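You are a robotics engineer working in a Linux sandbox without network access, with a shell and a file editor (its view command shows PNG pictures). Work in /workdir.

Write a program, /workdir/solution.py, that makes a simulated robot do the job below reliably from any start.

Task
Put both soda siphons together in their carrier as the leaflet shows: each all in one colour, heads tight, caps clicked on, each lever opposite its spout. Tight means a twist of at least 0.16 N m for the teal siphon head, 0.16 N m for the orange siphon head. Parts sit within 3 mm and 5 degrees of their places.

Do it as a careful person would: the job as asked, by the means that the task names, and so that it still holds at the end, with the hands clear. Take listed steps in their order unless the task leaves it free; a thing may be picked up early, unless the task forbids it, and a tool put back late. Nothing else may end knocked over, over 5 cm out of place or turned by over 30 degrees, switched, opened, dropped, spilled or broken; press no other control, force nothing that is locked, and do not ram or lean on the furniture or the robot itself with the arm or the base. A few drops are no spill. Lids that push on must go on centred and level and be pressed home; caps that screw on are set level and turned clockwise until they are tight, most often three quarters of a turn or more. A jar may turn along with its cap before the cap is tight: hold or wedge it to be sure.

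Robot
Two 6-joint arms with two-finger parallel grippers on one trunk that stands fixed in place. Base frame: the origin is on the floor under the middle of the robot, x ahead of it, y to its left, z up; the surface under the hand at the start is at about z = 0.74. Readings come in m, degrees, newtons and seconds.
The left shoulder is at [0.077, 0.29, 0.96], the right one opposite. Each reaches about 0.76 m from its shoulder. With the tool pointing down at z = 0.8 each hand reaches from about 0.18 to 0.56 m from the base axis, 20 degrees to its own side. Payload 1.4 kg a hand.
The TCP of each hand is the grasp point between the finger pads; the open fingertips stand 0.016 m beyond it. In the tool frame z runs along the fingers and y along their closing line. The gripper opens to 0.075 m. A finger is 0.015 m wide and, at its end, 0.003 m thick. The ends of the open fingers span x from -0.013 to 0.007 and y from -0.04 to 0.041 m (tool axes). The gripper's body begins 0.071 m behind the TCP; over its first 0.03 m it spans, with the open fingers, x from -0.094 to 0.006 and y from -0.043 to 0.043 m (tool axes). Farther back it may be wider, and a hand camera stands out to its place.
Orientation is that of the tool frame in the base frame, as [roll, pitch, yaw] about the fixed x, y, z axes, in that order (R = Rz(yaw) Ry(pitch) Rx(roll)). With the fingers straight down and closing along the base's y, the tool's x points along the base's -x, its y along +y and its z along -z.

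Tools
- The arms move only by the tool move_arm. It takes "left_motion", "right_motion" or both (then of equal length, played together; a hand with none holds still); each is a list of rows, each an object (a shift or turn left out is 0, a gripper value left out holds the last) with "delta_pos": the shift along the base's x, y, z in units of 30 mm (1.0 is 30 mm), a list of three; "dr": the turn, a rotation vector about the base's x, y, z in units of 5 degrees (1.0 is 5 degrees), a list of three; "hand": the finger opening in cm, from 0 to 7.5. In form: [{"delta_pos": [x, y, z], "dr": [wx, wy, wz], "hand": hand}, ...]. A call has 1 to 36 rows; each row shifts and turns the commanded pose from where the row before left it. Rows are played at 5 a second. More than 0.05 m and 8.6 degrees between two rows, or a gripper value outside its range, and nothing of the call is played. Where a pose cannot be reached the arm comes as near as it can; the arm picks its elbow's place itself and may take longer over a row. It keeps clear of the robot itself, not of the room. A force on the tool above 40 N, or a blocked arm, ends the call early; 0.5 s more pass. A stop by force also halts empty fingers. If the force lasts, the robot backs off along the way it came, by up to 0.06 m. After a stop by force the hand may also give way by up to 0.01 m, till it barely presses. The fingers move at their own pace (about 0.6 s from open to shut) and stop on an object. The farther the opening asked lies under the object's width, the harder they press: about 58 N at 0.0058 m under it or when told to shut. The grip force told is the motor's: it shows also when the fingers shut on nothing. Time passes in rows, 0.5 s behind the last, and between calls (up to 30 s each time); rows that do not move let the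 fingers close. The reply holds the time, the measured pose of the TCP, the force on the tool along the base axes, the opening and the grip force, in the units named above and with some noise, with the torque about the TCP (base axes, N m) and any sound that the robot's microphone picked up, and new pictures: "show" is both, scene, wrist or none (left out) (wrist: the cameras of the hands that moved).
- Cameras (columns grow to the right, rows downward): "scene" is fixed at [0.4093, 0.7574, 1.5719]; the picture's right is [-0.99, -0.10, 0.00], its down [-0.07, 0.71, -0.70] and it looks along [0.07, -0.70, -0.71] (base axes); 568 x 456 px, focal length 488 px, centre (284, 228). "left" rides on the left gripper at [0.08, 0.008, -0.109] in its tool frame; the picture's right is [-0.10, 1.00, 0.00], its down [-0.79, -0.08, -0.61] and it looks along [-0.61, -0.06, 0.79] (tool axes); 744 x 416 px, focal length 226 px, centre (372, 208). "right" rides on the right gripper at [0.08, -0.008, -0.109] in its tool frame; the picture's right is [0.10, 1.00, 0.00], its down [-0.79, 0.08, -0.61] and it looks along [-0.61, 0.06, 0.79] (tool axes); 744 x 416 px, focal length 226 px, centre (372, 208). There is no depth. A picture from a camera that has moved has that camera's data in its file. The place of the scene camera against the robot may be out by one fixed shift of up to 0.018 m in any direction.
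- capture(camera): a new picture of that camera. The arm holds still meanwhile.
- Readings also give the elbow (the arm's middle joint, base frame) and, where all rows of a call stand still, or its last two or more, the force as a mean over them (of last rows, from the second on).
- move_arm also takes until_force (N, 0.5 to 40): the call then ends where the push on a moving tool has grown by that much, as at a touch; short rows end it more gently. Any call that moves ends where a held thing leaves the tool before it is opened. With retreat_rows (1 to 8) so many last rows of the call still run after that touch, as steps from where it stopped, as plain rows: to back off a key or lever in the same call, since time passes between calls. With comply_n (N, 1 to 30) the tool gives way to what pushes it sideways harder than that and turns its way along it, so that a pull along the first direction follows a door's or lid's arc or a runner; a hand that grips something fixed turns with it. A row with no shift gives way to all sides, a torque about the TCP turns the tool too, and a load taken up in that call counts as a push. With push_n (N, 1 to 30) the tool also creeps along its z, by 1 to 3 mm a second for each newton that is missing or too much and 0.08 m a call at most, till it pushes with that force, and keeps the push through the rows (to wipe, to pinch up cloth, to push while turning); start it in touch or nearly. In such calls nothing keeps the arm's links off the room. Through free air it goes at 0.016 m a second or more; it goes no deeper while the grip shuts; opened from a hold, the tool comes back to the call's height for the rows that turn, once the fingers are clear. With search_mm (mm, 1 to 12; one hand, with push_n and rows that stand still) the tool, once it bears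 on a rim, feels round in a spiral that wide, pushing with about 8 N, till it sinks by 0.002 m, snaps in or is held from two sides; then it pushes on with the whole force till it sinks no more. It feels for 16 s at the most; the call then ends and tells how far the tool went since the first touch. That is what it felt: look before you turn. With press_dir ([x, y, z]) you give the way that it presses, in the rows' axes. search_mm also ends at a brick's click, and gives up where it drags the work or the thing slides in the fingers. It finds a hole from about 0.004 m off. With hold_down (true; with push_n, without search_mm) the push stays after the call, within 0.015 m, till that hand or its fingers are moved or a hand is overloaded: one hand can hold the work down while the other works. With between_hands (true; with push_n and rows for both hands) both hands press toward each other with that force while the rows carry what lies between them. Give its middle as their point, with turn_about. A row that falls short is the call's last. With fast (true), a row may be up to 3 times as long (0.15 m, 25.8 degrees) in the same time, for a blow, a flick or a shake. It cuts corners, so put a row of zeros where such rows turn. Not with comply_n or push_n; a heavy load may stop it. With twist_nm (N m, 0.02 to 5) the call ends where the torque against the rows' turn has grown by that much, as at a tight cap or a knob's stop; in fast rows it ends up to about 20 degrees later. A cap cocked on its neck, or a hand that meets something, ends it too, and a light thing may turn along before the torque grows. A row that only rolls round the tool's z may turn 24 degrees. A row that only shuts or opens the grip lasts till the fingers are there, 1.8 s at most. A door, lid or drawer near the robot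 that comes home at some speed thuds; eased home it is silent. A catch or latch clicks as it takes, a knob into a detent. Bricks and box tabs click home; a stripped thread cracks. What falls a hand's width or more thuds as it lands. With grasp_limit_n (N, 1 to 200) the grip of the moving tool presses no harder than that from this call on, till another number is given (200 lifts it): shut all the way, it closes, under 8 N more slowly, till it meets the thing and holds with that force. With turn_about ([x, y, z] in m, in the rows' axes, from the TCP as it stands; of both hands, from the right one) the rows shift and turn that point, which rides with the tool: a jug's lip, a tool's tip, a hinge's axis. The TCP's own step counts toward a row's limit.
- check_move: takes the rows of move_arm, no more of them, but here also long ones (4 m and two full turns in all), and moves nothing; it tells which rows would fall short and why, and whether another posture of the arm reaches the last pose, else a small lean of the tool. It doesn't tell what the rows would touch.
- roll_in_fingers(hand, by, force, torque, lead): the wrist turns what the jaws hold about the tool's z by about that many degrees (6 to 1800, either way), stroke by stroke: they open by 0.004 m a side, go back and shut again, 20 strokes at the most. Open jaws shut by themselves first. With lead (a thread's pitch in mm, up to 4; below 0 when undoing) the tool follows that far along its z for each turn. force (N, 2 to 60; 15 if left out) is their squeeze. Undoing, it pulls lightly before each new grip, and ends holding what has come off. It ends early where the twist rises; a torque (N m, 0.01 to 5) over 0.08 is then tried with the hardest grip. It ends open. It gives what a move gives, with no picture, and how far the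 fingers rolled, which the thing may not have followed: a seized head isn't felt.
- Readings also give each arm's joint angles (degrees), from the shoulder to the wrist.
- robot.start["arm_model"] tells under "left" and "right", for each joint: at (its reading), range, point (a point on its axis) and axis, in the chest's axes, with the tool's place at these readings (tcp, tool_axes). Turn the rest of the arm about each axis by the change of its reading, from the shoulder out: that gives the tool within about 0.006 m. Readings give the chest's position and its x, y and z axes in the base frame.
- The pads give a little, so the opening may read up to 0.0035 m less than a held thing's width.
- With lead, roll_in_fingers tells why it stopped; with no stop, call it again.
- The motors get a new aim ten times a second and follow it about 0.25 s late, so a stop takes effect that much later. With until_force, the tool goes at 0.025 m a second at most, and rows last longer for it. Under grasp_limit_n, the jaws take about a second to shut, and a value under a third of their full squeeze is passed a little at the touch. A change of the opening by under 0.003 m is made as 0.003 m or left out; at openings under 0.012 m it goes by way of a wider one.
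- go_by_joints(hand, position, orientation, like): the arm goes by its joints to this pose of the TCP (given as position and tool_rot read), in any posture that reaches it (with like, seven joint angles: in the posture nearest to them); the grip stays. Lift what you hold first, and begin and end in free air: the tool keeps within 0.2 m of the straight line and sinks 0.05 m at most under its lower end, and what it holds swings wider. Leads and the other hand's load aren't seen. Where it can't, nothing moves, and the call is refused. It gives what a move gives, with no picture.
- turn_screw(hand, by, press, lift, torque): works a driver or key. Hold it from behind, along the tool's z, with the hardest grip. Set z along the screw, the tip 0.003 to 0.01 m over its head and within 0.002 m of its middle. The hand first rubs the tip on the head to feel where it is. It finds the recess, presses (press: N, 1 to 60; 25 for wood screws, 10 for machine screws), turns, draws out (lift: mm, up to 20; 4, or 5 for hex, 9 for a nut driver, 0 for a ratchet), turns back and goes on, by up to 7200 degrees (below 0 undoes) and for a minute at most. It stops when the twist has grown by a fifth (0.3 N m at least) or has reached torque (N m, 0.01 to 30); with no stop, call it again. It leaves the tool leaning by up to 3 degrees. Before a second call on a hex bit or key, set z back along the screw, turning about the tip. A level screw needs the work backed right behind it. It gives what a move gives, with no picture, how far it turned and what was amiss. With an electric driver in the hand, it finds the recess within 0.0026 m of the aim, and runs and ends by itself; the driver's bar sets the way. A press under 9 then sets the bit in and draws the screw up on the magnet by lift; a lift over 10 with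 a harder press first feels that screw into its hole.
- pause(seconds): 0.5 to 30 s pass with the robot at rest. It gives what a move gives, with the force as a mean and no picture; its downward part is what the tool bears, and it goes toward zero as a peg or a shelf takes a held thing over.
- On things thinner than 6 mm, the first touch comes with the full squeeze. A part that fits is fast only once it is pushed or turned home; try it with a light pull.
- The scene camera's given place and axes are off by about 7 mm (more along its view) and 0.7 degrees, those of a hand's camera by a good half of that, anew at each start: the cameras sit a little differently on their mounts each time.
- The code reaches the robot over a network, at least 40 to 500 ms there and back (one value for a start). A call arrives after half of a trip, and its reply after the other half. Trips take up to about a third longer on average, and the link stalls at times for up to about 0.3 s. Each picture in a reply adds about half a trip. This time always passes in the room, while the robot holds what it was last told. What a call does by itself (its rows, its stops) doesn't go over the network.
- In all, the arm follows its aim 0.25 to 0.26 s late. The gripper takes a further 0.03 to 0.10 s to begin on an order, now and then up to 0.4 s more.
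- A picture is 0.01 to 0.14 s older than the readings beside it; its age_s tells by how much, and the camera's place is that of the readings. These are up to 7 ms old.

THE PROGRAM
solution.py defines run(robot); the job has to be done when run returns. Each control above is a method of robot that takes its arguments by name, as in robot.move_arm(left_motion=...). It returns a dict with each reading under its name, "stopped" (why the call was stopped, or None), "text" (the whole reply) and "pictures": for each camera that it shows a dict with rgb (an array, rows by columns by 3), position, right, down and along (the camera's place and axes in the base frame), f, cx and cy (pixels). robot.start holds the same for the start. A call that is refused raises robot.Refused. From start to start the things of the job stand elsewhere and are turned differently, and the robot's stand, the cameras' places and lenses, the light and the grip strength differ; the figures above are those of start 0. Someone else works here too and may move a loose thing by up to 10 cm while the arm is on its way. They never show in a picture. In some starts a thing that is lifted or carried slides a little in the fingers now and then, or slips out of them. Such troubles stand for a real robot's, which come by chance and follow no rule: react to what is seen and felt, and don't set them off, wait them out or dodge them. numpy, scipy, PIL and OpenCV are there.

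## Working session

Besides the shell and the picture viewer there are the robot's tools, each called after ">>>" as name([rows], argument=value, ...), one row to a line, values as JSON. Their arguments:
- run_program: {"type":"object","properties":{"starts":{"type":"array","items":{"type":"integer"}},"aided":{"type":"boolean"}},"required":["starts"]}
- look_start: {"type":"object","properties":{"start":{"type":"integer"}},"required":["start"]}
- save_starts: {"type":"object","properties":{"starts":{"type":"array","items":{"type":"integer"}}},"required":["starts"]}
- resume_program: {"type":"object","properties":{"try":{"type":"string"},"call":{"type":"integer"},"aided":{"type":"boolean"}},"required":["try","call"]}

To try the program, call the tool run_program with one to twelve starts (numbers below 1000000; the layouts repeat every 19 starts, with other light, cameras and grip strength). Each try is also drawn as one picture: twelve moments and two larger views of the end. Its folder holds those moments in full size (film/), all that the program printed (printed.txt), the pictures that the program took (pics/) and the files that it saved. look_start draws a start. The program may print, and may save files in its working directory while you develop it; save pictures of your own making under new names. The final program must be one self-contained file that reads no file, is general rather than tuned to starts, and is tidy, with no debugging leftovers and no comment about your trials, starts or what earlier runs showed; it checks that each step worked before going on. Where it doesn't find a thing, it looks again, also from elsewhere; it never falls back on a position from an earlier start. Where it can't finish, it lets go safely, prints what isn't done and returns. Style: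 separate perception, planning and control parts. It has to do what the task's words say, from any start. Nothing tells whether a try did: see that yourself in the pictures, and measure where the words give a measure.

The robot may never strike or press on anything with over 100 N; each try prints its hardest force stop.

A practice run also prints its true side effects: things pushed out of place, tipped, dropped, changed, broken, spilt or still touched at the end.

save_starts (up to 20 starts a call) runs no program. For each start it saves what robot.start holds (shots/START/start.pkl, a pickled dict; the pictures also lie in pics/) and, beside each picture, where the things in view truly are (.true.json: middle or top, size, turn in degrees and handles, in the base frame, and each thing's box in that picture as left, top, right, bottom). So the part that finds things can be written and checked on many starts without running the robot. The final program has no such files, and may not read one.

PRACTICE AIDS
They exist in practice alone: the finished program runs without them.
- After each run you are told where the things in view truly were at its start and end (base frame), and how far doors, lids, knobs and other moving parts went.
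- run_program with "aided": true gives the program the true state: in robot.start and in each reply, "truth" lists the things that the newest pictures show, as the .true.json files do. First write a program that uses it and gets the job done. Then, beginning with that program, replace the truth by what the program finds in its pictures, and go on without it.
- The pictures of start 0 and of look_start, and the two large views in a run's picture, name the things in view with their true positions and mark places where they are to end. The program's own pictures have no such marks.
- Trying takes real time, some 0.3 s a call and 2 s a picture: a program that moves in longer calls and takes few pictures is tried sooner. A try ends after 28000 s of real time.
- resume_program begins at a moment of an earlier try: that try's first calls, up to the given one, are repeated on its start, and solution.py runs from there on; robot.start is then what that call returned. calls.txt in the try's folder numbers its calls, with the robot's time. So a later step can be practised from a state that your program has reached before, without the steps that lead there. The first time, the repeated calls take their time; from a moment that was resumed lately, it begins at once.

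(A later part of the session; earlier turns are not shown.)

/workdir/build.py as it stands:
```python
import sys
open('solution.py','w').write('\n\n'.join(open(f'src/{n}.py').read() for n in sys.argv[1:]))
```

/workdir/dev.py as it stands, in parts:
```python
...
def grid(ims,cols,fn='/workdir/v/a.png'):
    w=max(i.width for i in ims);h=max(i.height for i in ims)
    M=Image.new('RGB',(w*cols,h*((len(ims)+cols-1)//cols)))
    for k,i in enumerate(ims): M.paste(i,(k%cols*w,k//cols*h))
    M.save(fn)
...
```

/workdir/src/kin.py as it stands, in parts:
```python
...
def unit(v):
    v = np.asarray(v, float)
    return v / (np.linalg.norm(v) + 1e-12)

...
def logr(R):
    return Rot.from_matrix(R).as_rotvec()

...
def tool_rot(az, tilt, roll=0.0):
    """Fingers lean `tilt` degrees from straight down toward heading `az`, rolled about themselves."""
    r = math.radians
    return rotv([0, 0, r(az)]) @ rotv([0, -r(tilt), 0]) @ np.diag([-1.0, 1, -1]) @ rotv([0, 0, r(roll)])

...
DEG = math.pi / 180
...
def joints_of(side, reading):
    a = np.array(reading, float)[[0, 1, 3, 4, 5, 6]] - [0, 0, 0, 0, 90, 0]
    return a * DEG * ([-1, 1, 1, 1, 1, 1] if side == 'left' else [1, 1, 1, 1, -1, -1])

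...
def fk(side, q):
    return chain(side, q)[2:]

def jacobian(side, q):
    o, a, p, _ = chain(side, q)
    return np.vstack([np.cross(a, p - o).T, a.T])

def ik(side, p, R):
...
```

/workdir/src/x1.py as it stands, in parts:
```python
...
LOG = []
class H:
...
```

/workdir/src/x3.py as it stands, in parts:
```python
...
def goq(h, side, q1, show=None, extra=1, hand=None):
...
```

View /workdir/v/a.png

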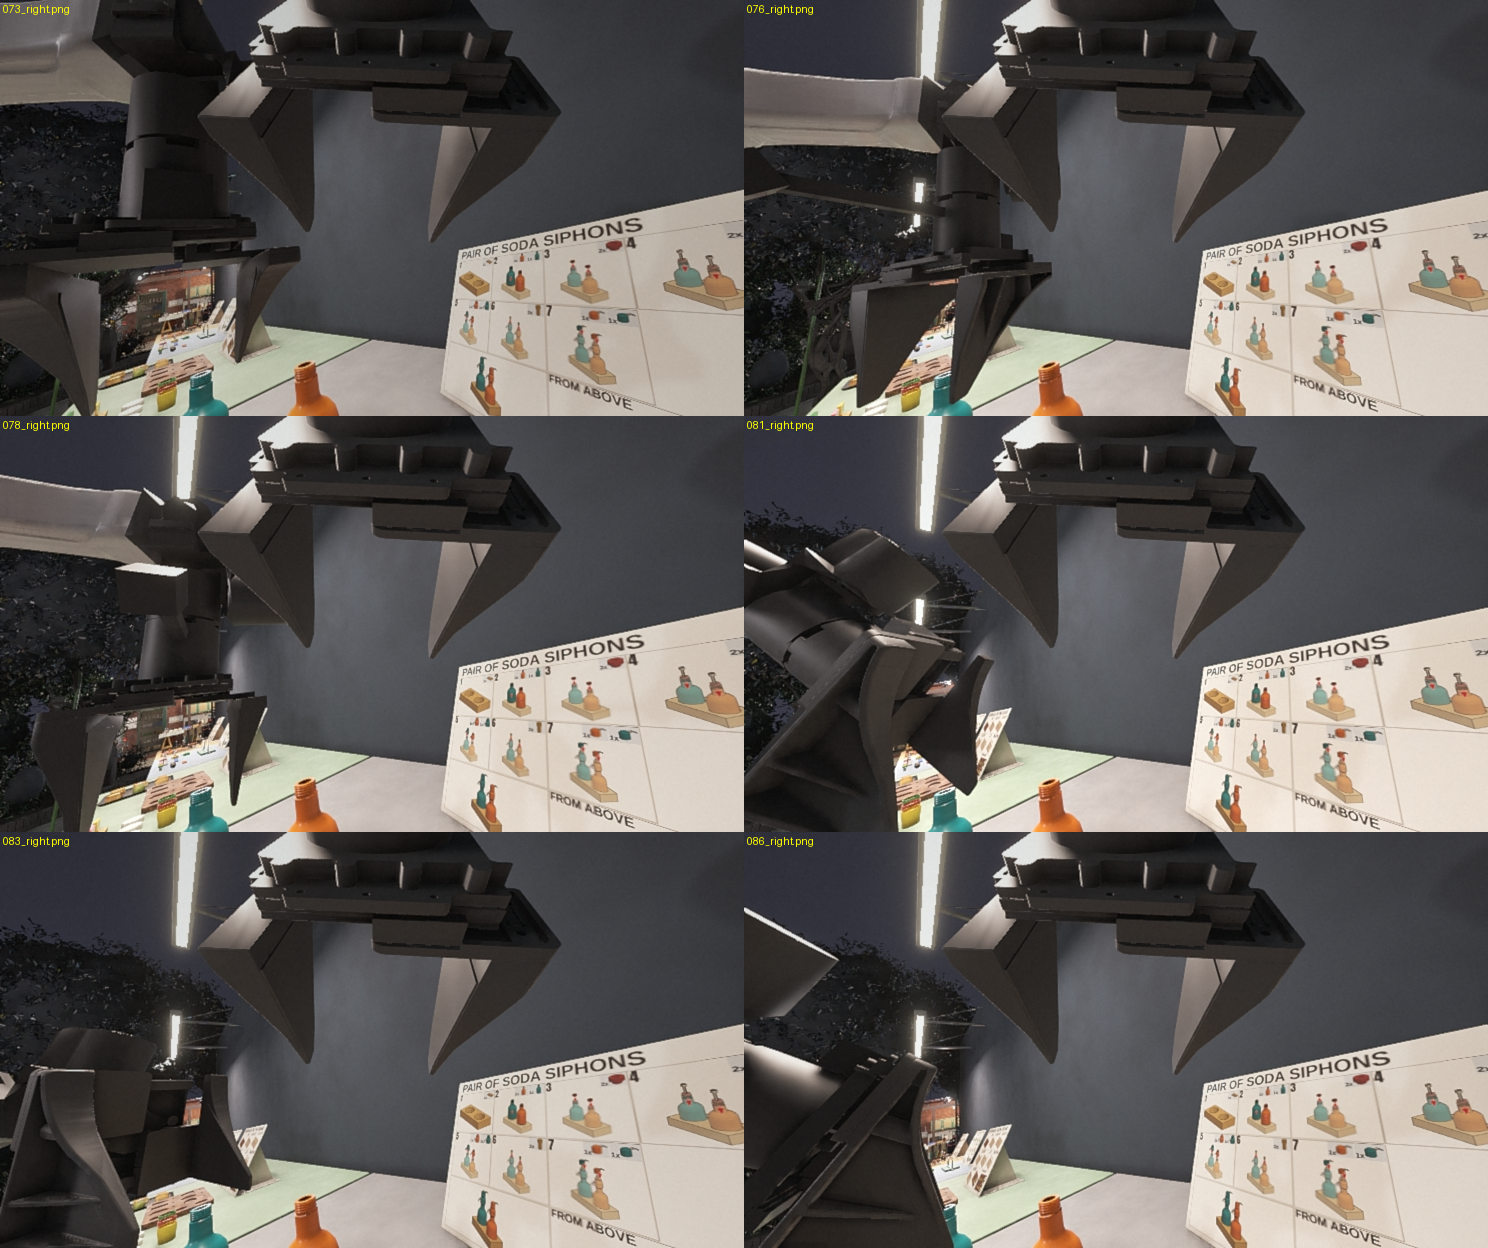

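```bash
cd /workdir
cat > b1.py <<'E'
exec(open('dev.py').read())
L=pickle.load(open('runs/005_start19/log.pkl','rb'))
ims=[]
for k in (1,3):
    o=L[k][1];rgb=o['pictures']['left']['rgb'];print(o['left_finger_gap'])
    g=(255*(rgb/255.)**0.55).astype(np.uint8)
    l,t,r,b=190,150,580,400
    im=Image.fromarray(g).crop((l,t,r,b)).resize(((r-l)*3,(b-t)*3),Image.BICUBIC);d=ImageDraw.Draw(im)
    for x in range(200,r,20): d.line(((x-l+.5)*3,0,(x-l+.5)*3,8),fill='red'); d.text(((x-l)*3-6,10),str(x),fill='red')
    for y in range(160,b,20): d.line((0,(y-t+.5)*3,8,(y-t+.5)*3),fill='red'); d.text((10,(y-t)*3-4),str(y),fill='red')
    ims.append(im)
grid(ims,1)
E
python3 b1.py
```

```text
0.075
0.04
```

View /workdir/v/a.png

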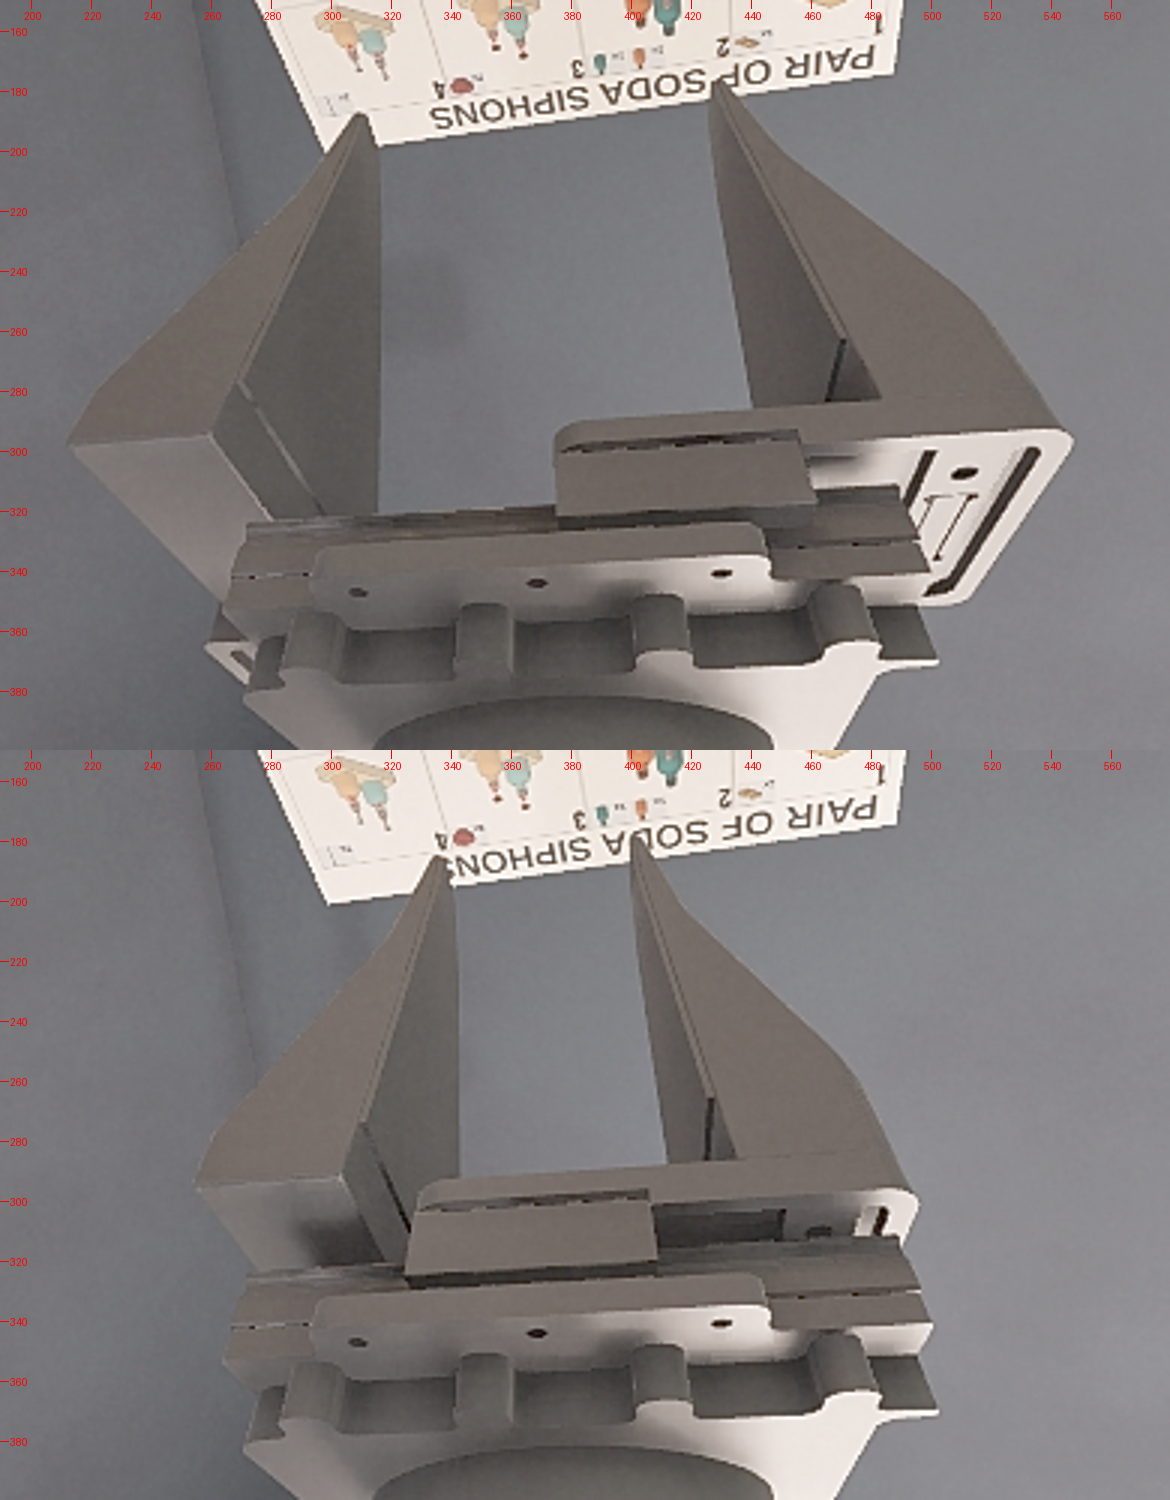

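```bash
cd /workdir; cat > b2.py <<'E'
exec(open('dev.py').read())
np.set_printoptions(precision=1)
al=unit([-0.609,-0.0597,0.791]);rt=unit([-0.0975,0.9952,0]);dn=np.cross(al,rt);Rc=np.column_stack([rt,dn,al]);c=np.array([80.3,7.8,-109.4])
def ray(u): return Rc@[(u[0]-371.5)/226.3,(u[1]-207.5)/226.3,1]
def tri(u1,u2,s):
    A=np.column_stack([ray(u1),-ray(u2)]);t=np.linalg.lstsq(A,[0,s*17.5,0],rcond=None)[0]
    return c+ray(u1)*t[0]
pairs={'Atip':((309.5,187.5),(335.8,184.8),-1),'Akink':((221.2,280.2),(260.8,277.8),-1),'Aout':((211.8,298.5),(254.8,295.2),-1),'Ain':((259.8,294.2),(303.5,290.8),-1),'Apad':((269.5,276.5),(309.5,273.2),-1),
'Btip':((429.5,175.8),(401.8,178.5),1),'Bk1':((450.5,200.5),(417.8,202.8),1),'Bk2':((511.2,247.2),(467.8,249.5),1),'Bout':((547.5,296.2),(495.5,299.5),1),'Bpad':((470.5,262.8),(426.2,265.8),1)}
for k,(a,b,s) in pairs.items(): print(k,tri(a,b,s))
for dc in ([0,0,0],[0.5,0.3,-3]):
  C=c+dc;print(dc)
  def onx(u,x=5.5): r=ray(u);return C+r*(x-C[0])/r[0]
  def ony(u,y): r=ray(u);return C+r*(y-C[1])/r[1]
  for k,(a,b,s) in pairs.items(): print(' ',k,onx(a),onx(b)+[0,s*17.5,0])
  for u in ((315.2,197.8),(316.2,232.8),(316.2,270),(315.5,319.5)): print('  farA',ony(u,-37.5))
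  for u in ((425.5,186.8),(429.5,222.8),(440.2,285.2)): print('  farB',ony(u,37.5))
E
python3 b2.py; python3 - <<'E'
import pickle,numpy as np
from PIL import Image
ims=[]
for s,box in ((17,(290,0,568,190)),(2,(280,0,460,190)),(4,(320,40,568,230))):
    rgb=pickle.load(open(f'/workdir/shots/{s}/start.pkl','rb'))['pictures']['scene']['rgb']
    ims.append(Image.fromarray((255*(rgb/255.)**0.5).astype(np.uint8)).crop(box).resize(((box[2]-box[0])*2,380),Image.BICUBIC))
M=Image.new('RGB',(sum(i.width for i in ims),380));x=0
for i in ims: M.paste(i,(x,0));x+=i.width
M.save('/workdir/v/a.png')
E
```

```text
Atip [  4.4 -40.4  15.8]
Akink [  3.3 -64.2 -52. ]
Aout [  4.1 -62.8 -60.9]
Ain [  3.9 -43.6 -60.1]
Apad [  2.3 -43.7 -50.8]
Btip [ 5.3 37.3 16.2]
Bk1 [  4.8  43.2 -10.5]
Bk2 [  5.   58.3 -45.6]
Bout [  2.8  61.2 -66.4]
Bpad [  4.2  40.  -51.6]
[0, 0, 0]
  Atip [  5.5 -39.7  13.9] [  5.5 -40.1  14.5]
  Akink [  5.5 -62.2 -53.6] [  5.5 -62.7 -53.6]
  Aout [  5.5 -61.4 -61.8] [  5.5 -61.9 -61.4]
  Ain [  5.5 -42.5 -61.1] [  5.5 -43.  -60.7]
  Apad [  5.5 -41.6 -53.2] [  5.5 -42.4 -52.8]
  Btip [ 5.5 37.2 15.8] [ 5.5 37.3 15.4]
  Bk1 [  5.5  42.9 -11.5] [  5.5  43.1 -11.3]
  Bk2 [  5.5  57.9 -46.1] [  5.5  58.1 -45.8]
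  Bout [  5.5  59.3 -67.9] [  5.5  59.9 -68.1]
  Bpad [  5.5  39.4 -52.6] [  5.5  39.7 -52.7]
  farA [ -1.8 -37.5  12.4]
  farA [-17.6 -37.5  -4.3]
  farA [-31.8 -37.5 -22.5]
  farA [-48.  -37.5 -45.1]
  farB [-9.7 37.5 26.7]
  farB [-27.   37.5   7.7]
  farB [-44.7  37.5 -29.5]
[0.5, 0.3, -3]
  Atip [  5.5 -39.7  11.7] [  5.5 -40.   12.3]
  Akink [  5.5 -62.3 -56.2] [  5.5 -62.7 -56.3]
  Aout [  5.5 -61.6 -64.5] [  5.5 -62.  -64.1]
  Ain [  5.5 -42.6 -63.8] [  5.5 -42.9 -63.4]
  Apad [  5.5 -41.6 -55.9] [  5.5 -42.3 -55.4]
  Btip [ 5.5 37.7 13.7] [ 5.5 37.7 13.2]
  Bk1 [  5.5  43.4 -13.8] [  5.5  43.5 -13.6]
  Bk2 [  5.5  58.6 -48.6] [  5.5  58.6 -48.4]
  Bout [  5.5  60.  -70.6] [  5.5  60.4 -70.8]
  Bpad [  5.5  39.9 -55.2] [  5.5  40.1 -55.3]
  farA [ -1.8 -37.5  10.2]
  farA [-17.7 -37.5  -6.6]
  farA [-32.1 -37.5 -24.9]
  farA [-48.3 -37.5 -47.7]
  farB [-8.3 37.5 22.3]
  farB [-25.4  37.5   3.5]
  farB [-42.9  37.5 -33.3]
```

View /workdir/v/a.png

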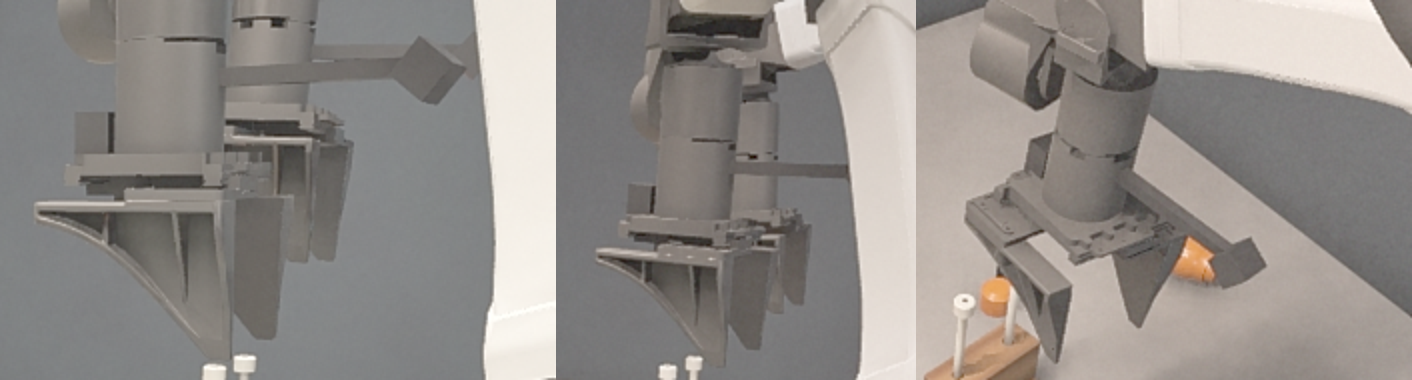

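```bash
cd /workdir; cat > src/x6.py <<'E'
import time
def path(h, side, qs, tag, **k):
    P = [h.cmd[side]] + [fk(side, q) for q in qs]
    rows = [dict(delta_pos=list((b[0] - a[0]) / 0.03), dr=list(logr(b[1] @ a[1].T) / DEG / 5)) for a, b in zip(P, P[1:])]
    out = h.r.move_arm(**{side + '_motion': rows}, **k)
    h.cmd[side] = P[-1]; h.last = out; LOG.append(((tag, side, qs), out))
    extra = [l for l in out['text'].split('\n') if not l.startswith(('left', 'right', 'chest', 'clock'))]
    if out['stopped'] or extra: print(tag, out['stopped'], extra)
    return joints_of(side, out[side + '_joint angles'])

def run(robot):
    t0 = time.time(); print('t0', t0 % 10000)
    h = H(robot)
    R = tool_rot(-30, 45)
    goq(h, 'left', ik('left', np.array([0.44, 0.13, 0.95]), R), hand=0)
    goq(h, 'left', ik('left', np.array([0.44, 0.13, 0.80]), R))
    for z in (0.775, 0.76, 0.75, 0.74):
        q = ik('left', np.array([0.44, 0.13, z]), R)
        qm = path(h, 'left', [q, q], 'down')
    K = np.array([80, 80, 80, 10, 10, 10.])
    J = jacobian('left', qm)
    for F in (2, 4, 7, 10, 13, 16, 20, 10, 0):
        q = qm + J.T @ [0, 0, -F, 0, 0, 0] / K
        q0 = ik('left', *h.cmd['left'])
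        path(h, 'left', [q0 + (q - q0) * t for t in (0.2, 0.4, 0.6, 0.8, 1, 1, 1)], F)
    goq(h, 'left', ik('left', np.array([0.44, 0.13, 0.9]), R))
    print('t1', time.time() - t0, h.last['clock'])
    t0 = time.time()
    for i in range(3): robot.capture(camera='left')
    print('pics', time.time() - t0)
    t0 = time.time(); x = 0
    for i in range(3000000): x += i * i
    print('cpu', time.time() - t0)
    import os; print(os.getcwd(), os.path.exists('/workdir/dev.py'), os.cpu_count())
    for tag, o in LOG: o.pop('text', None)
    pickle.dump(LOG, open('log.pkl', 'wb'))
E
python3 build.py kin x1 x3b x6; python3 -c "
import time
print(time.time()%10000)
t0 = time.time(); x = 0
def f():
    x=0
    for i in range(3000000): x += i * i
f();print(time.time()-t0)"
```

```text
9884.947144985199
0.13103199005126953
```

>>> run_program(starts=[0,19])

```text
start 0: the program ran to its end; ended at 28 s after 19 calls; force stops 0; side effects: none; picture: runs/007_start0/film.png
truly, at the start (base frame, m): teal siphon bottle middle [0.461, 0.403, 0.817], turned -59.0 degrees; rubber neck seal middle [0.484, 0.303, 0.747], turned 65.0 degrees; dip tube middle [0.479, -0.183, 0.819], turned -115.0 degrees; brass valve pin middle [0.449, 0.036, 0.756], turned 96.0 degrees; orange siphon bottle middle [0.564, 0.221, 0.817], turned 79.0 degrees; rubber neck seal middle [0.41, 0.047, 0.747], turned 91.0 degrees; dip tube middle [0.452, -0.241, 0.819], turned -115.0 degrees; brass valve pin middle [0.545, -0.345, 0.756], turned 4.0 degrees; teal siphon head middle [0.625, -0.257, 0.756], turned 91.0 degrees; teal lever cap middle [0.635, -0.171, 0.754], turned 176.0 degrees; orange siphon head middle [0.687, -0.354, 0.756], turned 22.0 degrees; orange lever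 cap middle [0.454, -0.34, 0.754], turned 94.0 degrees; siphon carrier middle [0.55, 0.02, 0.762], turned -90.0 degrees; tube stand middle [0.466, -0.212, 0.769], turned -115.0 degrees
truly, at the end (base frame, m): teal siphon bottle middle [0.461, 0.403, 0.817], turned -59.0 degrees; rubber neck seal middle [0.484, 0.303, 0.747], turned 65.0 degrees; dip tube middle [0.479, -0.183, 0.819], turned -115.0 degrees; brass valve pin middle [0.449, 0.036, 0.756], turned 96.0 degrees; orange siphon bottle middle [0.564, 0.221, 0.817], turned 79.0 degrees; rubber neck seal middle [0.41, 0.047, 0.747], turned 91.0 degrees; dip tube middle [0.452, -0.241, 0.819], turned -115.0 degrees; brass valve pin middle [0.545, -0.345, 0.756], turned 4.0 degrees; teal siphon head middle [0.625, -0.257, 0.756], turned 91.0 degrees; teal lever cap middle [0.635, -0.171, 0.754], turned 176.0 degrees; orange siphon head middle [0.687, -0.354, 0.756], turned 22.0 degrees; orange lever cap middle [0.454, -0.34, 0.754], turned 94.0 degrees; siphon carrier middle [0.55, 0.02, 0.762], turned -90.0 degrees; tube stand middle [0.466, -0.212, 0.769], turned -115.0 degrees; soda siphon leaflet middle [0.845, -0.022, 0.873], turned -110.0 degrees
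t0 9915.003682136536
t1 26.507871627807617 27.4
pics 3.3528623580932617
cpu 0.1387019157409668
/workdir/runs/007_start0 True 2

start 19: the program ran to its end; ended at 29 s after 19 calls; force stops 1, the hardest at 40 N; side effects: none; picture: runs/007_start19/film.png
truly, at the start (base frame, m): teal siphon bottle middle [0.461, 0.403, 0.817], turned -59.0 degrees; rubber neck seal middle [0.484, 0.303, 0.747], turned 65.0 degrees; dip tube middle [0.479, -0.183, 0.819], turned -115.0 degrees; brass valve pin middle [0.449, 0.036, 0.756], turned 96.0 degrees; orange siphon bottle middle [0.564, 0.221, 0.817], turned 79.0 degrees; rubber neck seal middle [0.41, 0.047, 0.747], turned 91.0 degrees; dip tube middle [0.452, -0.241, 0.819], turned -115.0 degrees; brass valve pin middle [0.545, -0.345, 0.756], turned 4.0 degrees; teal siphon head middle [0.625, -0.257, 0.756], turned 91.0 degrees; teal lever cap middle [0.635, -0.171, 0.754], turned 176.0 degrees; orange siphon head middle [0.687, -0.354, 0.756], turned 22.0 degrees; orange lever cap middle [0.454, -0.34, 0.754], turned 94.0 degrees; siphon carrier middle [0.55, 0.02, 0.762], turned -90.0 degrees; tube stand middle [0.466, -0.212, 0.769], turned -115.0 degrees
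truly, at the end (base frame, m): teal siphon bottle middle [0.461, 0.403, 0.817], turned -59.0 degrees; rubber neck seal middle [0.484, 0.303, 0.747], turned 65.0 degrees; dip tube middle [0.479, -0.183, 0.819], turned -115.0 degrees; brass valve pin middle [0.449, 0.036, 0.756], turned 96.0 degrees; orange siphon bottle middle [0.564, 0.221, 0.817], turned 79.0 degrees; rubber neck seal middle [0.41, 0.047, 0.747], turned 91.0 degrees; dip tube middle [0.452, -0.241, 0.819], turned -115.0 degrees; brass valve pin middle [0.545, -0.345, 0.756], turned 4.0 degrees; teal siphon head middle [0.625, -0.257, 0.756], turned 91.0 degrees; teal lever cap middle [0.635, -0.171, 0.754], turned 176.0 degrees; orange siphon head middle [0.687, -0.354, 0.756], turned 22.0 degrees; orange lever cap middle [0.454, -0.34, 0.754], turned 94.0 degrees; siphon carrier middle [0.564, 0.02, 0.762], turned -98.0 degrees; soda siphon leaflet middle [0.845, -0.022, 0.873], turned -110.0 degrees; tube stand middle [0.466, -0.212, 0.769], turned -115.0 degrees
t0 9916.110724925995
down stopped in row 2 (left hand): the force on the tool passed its limit at 40 N (the readings are from after the stop); the commanded pose is now the measured one ['stops so far: 1, the hardest at 40 N', 'stopped in row 2 (left hand): the force on the tool passed its limit at 40 N (the readings are from after the stop); the commanded pose is now the measured one']
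down None ['stops so far: 1, the hardest at 40 N']
2 None ['stops so far: 1, the hardest at 40 N']
4 None ['stops so far: 1, the hardest at 40 N']
7 None ['stops so far: 1, the hardest at 40 N']
10 None ['stops so far: 1, the hardest at 40 N']
13 None ['stops so far: 1, the hardest at 40 N']
16 stopped in row 7 (left hand): the arm was blocked (hand on something outside); the commanded pose is now the measured one ['stops so far: 2, the hardest at 40 N', 'stopped in row 7 (left hand): the arm was blocked (hand on something outside); the commanded pose is now the measured one']
20 None ['stops so far: 2, the hardest at 40 N']
10 None ['stops so far: 2, the hardest at 40 N']
0 None ['stops so far: 2, the hardest at 40 N']
left None ['stops so far: 2, the hardest at 40 N']
t1 27.4630446434021 28.8
pics 3.5406172275543213
cpu 0.13818097114562988
/workdir/runs/007_start19 True 2
```

```bash
cd /workdir; cat > a10.py <<'E'
exec(open('dev.py').read())
L=pickle.load(open('runs/007_start0/log.pkl','rb'))
for t,o in L[2:-1]:
    q=joints_of('left',o['left_joint angles']);J=jacobian('left',q)
    w=np.r_[o['left_wrist_force'],o['left_wrist_torque']]
    print(t[0],((t[2][-1]-q)/DEG).round(1),w,J.T@w,(np.array(o['left_position'])*1000).round(1),o['left_tool_rot'])
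E
python3 a10.py | sed 's/  */ /g'
```

```text
down [ 0.4 0.3 0. -0.4 -0.8 -0.5] [ 0. -0.4 2.8 0.05 0.06 0.11] [-0.04 -1.06 -0.75 -0.34 0.01 0.08] [439.3 128.9 775.8] [179.7, 44.8, 150.3]
down [ 0.4 0.9 0.1 -0.6 -0.9 -0.6] [-0.9 -0.7 3.9 0.05 0.06 0.07] [-0.35 -1.37 -0.71 -0.36 -0.13 0.08] [441.1 127.9 764.7] [179.7, 45.3, 150.3]
down [ 0.4 2.5 0. -1.9 -0.7 -0.6] [-6.1 1.4 12. 0.13 0.21 0.08] [-0.44 -3.33 -0.28 -0.21 -0.22 0.13] [441.7 127.9 762.8] [179.8, 45.5, 150.3]
down [ 0.2 4.5 -0.1 -3.7 -0.4 -0.6] [-13.2 5.4 25.3 0.22 0.32 0.09] [-0.12 -6.88 -0.14 -0.32 -0.2 0.12] [441.9 127.7 761.5] [-179.9, 45.6, 150.4]
2 [ 0. 1. 0.2 1.6 0.1 -0. ] [-3.9 1.6 8.6 0.07 -0.02 0.1 ] [ 0.04 -2.59 -0.45 -0.36 0.02 0.04] [441.1 127.8 763.1] [-179.9, 45.8, 150.4]
4 [ 0. 1.4 0.5 3.1 0.3 -0. ] [-4.4 1. 7.3 0.02 -0.08 0.06] [-0.32 -2.09 -0.08 -0.2 -0.14 0.06] [440.8 128. 762.6] [-179.8, 45.7, 150.4]
7 [ 0.1 2.3 1. 5.5 0.3 -0. ] [-1.2 0.5 8.5 0.03 0.06 0. ] [-0.02 -3.05 -1.58 -0.86 -0.07 0.01] [440.6 128.1 762. ] [-179.9, 45.5, 150.4]
10 [ 0.1 3.1 1.6 7.7 0.4 -0. ] [-2.8 0.7 10.1 -0.05 -0.07 -0.03] [-0.25 -3.52 -1.47 -0.91 -0.21 0.02] [439.3 128. 761. ] [-179.8, 45.2, 150.4]
13 [ 0.1 3.8 2.1 9.9 0.7 -0. ] [-0.6 -0.3 13.1 0.04 -0.01 0. ] [-0.22 -5.08 -3.16 -1.71 -0.16 -0. ] [438.2 128.4 759.7] [-179.7, 44.9, 150.4]
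16 [ 0.1 4.6 2.8 12.1 0.8 -0. ] [-2.8 0.4 15.2 -0.01 -0.09 0.03] [-0.3 -5.54 -2.8 -1.62 -0.22 0.04] [437.6 128.6 758.9] [-179.7, 44.7, 150.4]
20 [ 0.1 5.6 3.3 15. 1. -0. ] [-1.1 -0.8 19.2 0.01 -0.08 0.07] [-0.42 -7.44 -4.59 -2.51 -0.27 0.08] [434.6 129.3 756.4] [-179.5, 44.0, 150.5]
10 [ 0.1 3.1 1.9 7.3 0.5 -0. ] [-1.9 0.9 13. 0.04 -0.02 0.02] [ 0.03 -4.74 -2.47 -1.38 -0.06 -0.01] [439.7 128. 761. ] [-179.7, 45.1, 150.5]
0 [-0.1 0.5 0.1 -0.5 0.1 0. ] [-2.8 0.4 5.4 0.06 0.07 0.05] [-0.28 -1.53 -0.17 -0.12 -0.13 0.07] [441.9 127.9 763.6] [-179.8, 45.6, 150.5]
```

```bash
cd /workdir && ls && wc -l src/*.py && cat src/kin.py
```

```text
a1.py
a10.py
a2.py
a3.py
a4.py
a5.py
a6.py
a7.py
a8.py
a9.py
b1.py
b2.py
build.py
cal.pkl
dev.py
mont.py
pics
runs
shots
solution.py
src
start0
tab.py
v
   89 src/kin.py
   25 src/parts.py
  148 src/shapes.py
  143 src/view.py
   47 src/x0.py
   30 src/x1.py
   11 src/x2.py
   53 src/x3.py
   25 src/x3b.py
   41 src/x4.py
   24 src/x5.py
   36 src/x6.py
  672 total
import math
import numpy as np
from scipy.spatial.transform import Rotation as Rot

def unit(v):
    v = np.asarray(v, float)
    return v / (np.linalg.norm(v) + 1e-12)

def rotv(v):
    return Rot.from_rotvec(np.asarray(v, float)).as_matrix()

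def logr(R):
    return Rot.from_matrix(R).as_rotvec()

def rpy(a):
    return Rot.from_euler('xyz', a, degrees=True).as_matrix()

def tool_rot(az, tilt, roll=0.0):
    """Fingers lean `tilt` degrees from straight down toward heading `az`, rolled about themselves."""
    r = math.radians
    return rotv([0, 0, r(az)]) @ rotv([0, -r(tilt), 0]) @ np.diag([-1.0, 1, -1]) @ rotv([0, 0, r(roll)])

def rx(a):
    c, s = math.cos(a), math.sin(a)
    return np.array([[1, 0, 0], [0, c, -s], [0, s, c]])

def ry(a):
    c, s = math.cos(a), math.sin(a)
    return np.array([[c, 0, s], [0, 1, 0], [-s, 0, c]])

def rz(a):
    c, s = math.cos(a), math.sin(a)
    return np.array([[c, -s, 0], [s, c, 0], [0, 0, 1]])

def wrap(a):
    return (a + math.pi) % (2 * math.pi) - math.pi

DEG = math.pi / 180
BASE = {'left': np.array([0.06, 0.3, 0.96]), 'right': np.array([0.06, -0.3, 0.96])}
FLIP = np.diag([-1.0, 1, -1])
WRIST_TO_TCP = np.array([0.044, 0, 0.1663])
FORE, FORE_ANG = math.hypot(0.245, 0.06), math.atan2(0.245, 0.06)
Q_LO = np.array([-140, -88, 14, -88, -88, -118]) * DEG
Q_HI = np.array([140, 118, 175, 88, 88, 118]) * DEG

def joints_of(side, reading):
    a = np.array(reading, float)[[0, 1, 3, 4, 5, 6]] - [0, 0, 0, 0, 90, 0]
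    return a * DEG * ([-1, 1, 1, 1, 1, 1] if side == 'left' else [1, 1, 1, 1, -1, -1])

def chain(side, q):
    """Joint origins, joint axes, TCP and tool rotation."""
    Z = rz(q[0])
    p1 = BASE[side] + Z @ [0.02, 0, 0]
    p2 = p1 + Z @ ry(q[1]) @ [0, 0, 0.264]
    p3 = p2 + Z @ ry(q[1] + q[2] - math.pi / 2) @ [0.245, 0, 0.06]
    A = Z @ ry(q[1] + q[2] + q[3] - math.pi)
    w = p3 - 0.074 * A[:, 2]
    B = A @ rx(q[4])
    R = B @ rz(q[5]) @ FLIP
    return (np.array([BASE[side], p1, p2, p3, w, w]),
            np.array([[0, 0, 1], Z[:, 1], Z[:, 1], Z[:, 1], A[:, 0], B[:, 2]]), w + R @ WRIST_TO_TCP, R)

def fk(side, q):
    return chain(side, q)[2:]

def jacobian(side, q):
    o, a, p, _ = chain(side, q)
    return np.vstack([np.cross(a, p - o).T, a.T])

def ik(side, p, R):
    w = p - R @ WRIST_TO_TCP - BASE[side]
    yaw = math.atan2(w[1], w[0])
    M = rz(-yaw) @ R @ FLIP
    wy = -math.asin(min(1, max(-1, M[1, 2])))
    pitch = math.atan2(M[0, 2], M[2, 2])
    roll = math.atan2(M[1, 0], M[1, 1])
    r = math.hypot(w[0], w[1]) - 0.02 + 0.074 * math.sin(pitch)
    h = w[2] + 0.074 * math.cos(pitch)
    c = (r * r + h * h - 0.264 ** 2 - FORE ** 2) / (2 * 0.264 * FORE)
    if abs(c) > 1:
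        return None
    bend = math.acos(c)
    q1 = math.atan2(r, h) - math.atan2(FORE * math.sin(bend), 0.264 + FORE * c)
    q2 = bend + math.pi / 2 - FORE_ANG
    return np.array([yaw, q1, q2, wrap(pitch + math.pi - q1 - q2), wy, roll])

def slack(q):
    """Degrees left to the nearest joint limit."""
    return -99.0 if q is None else float(min((q - Q_LO).min(), (Q_HI - q).min()) / DEG)
```

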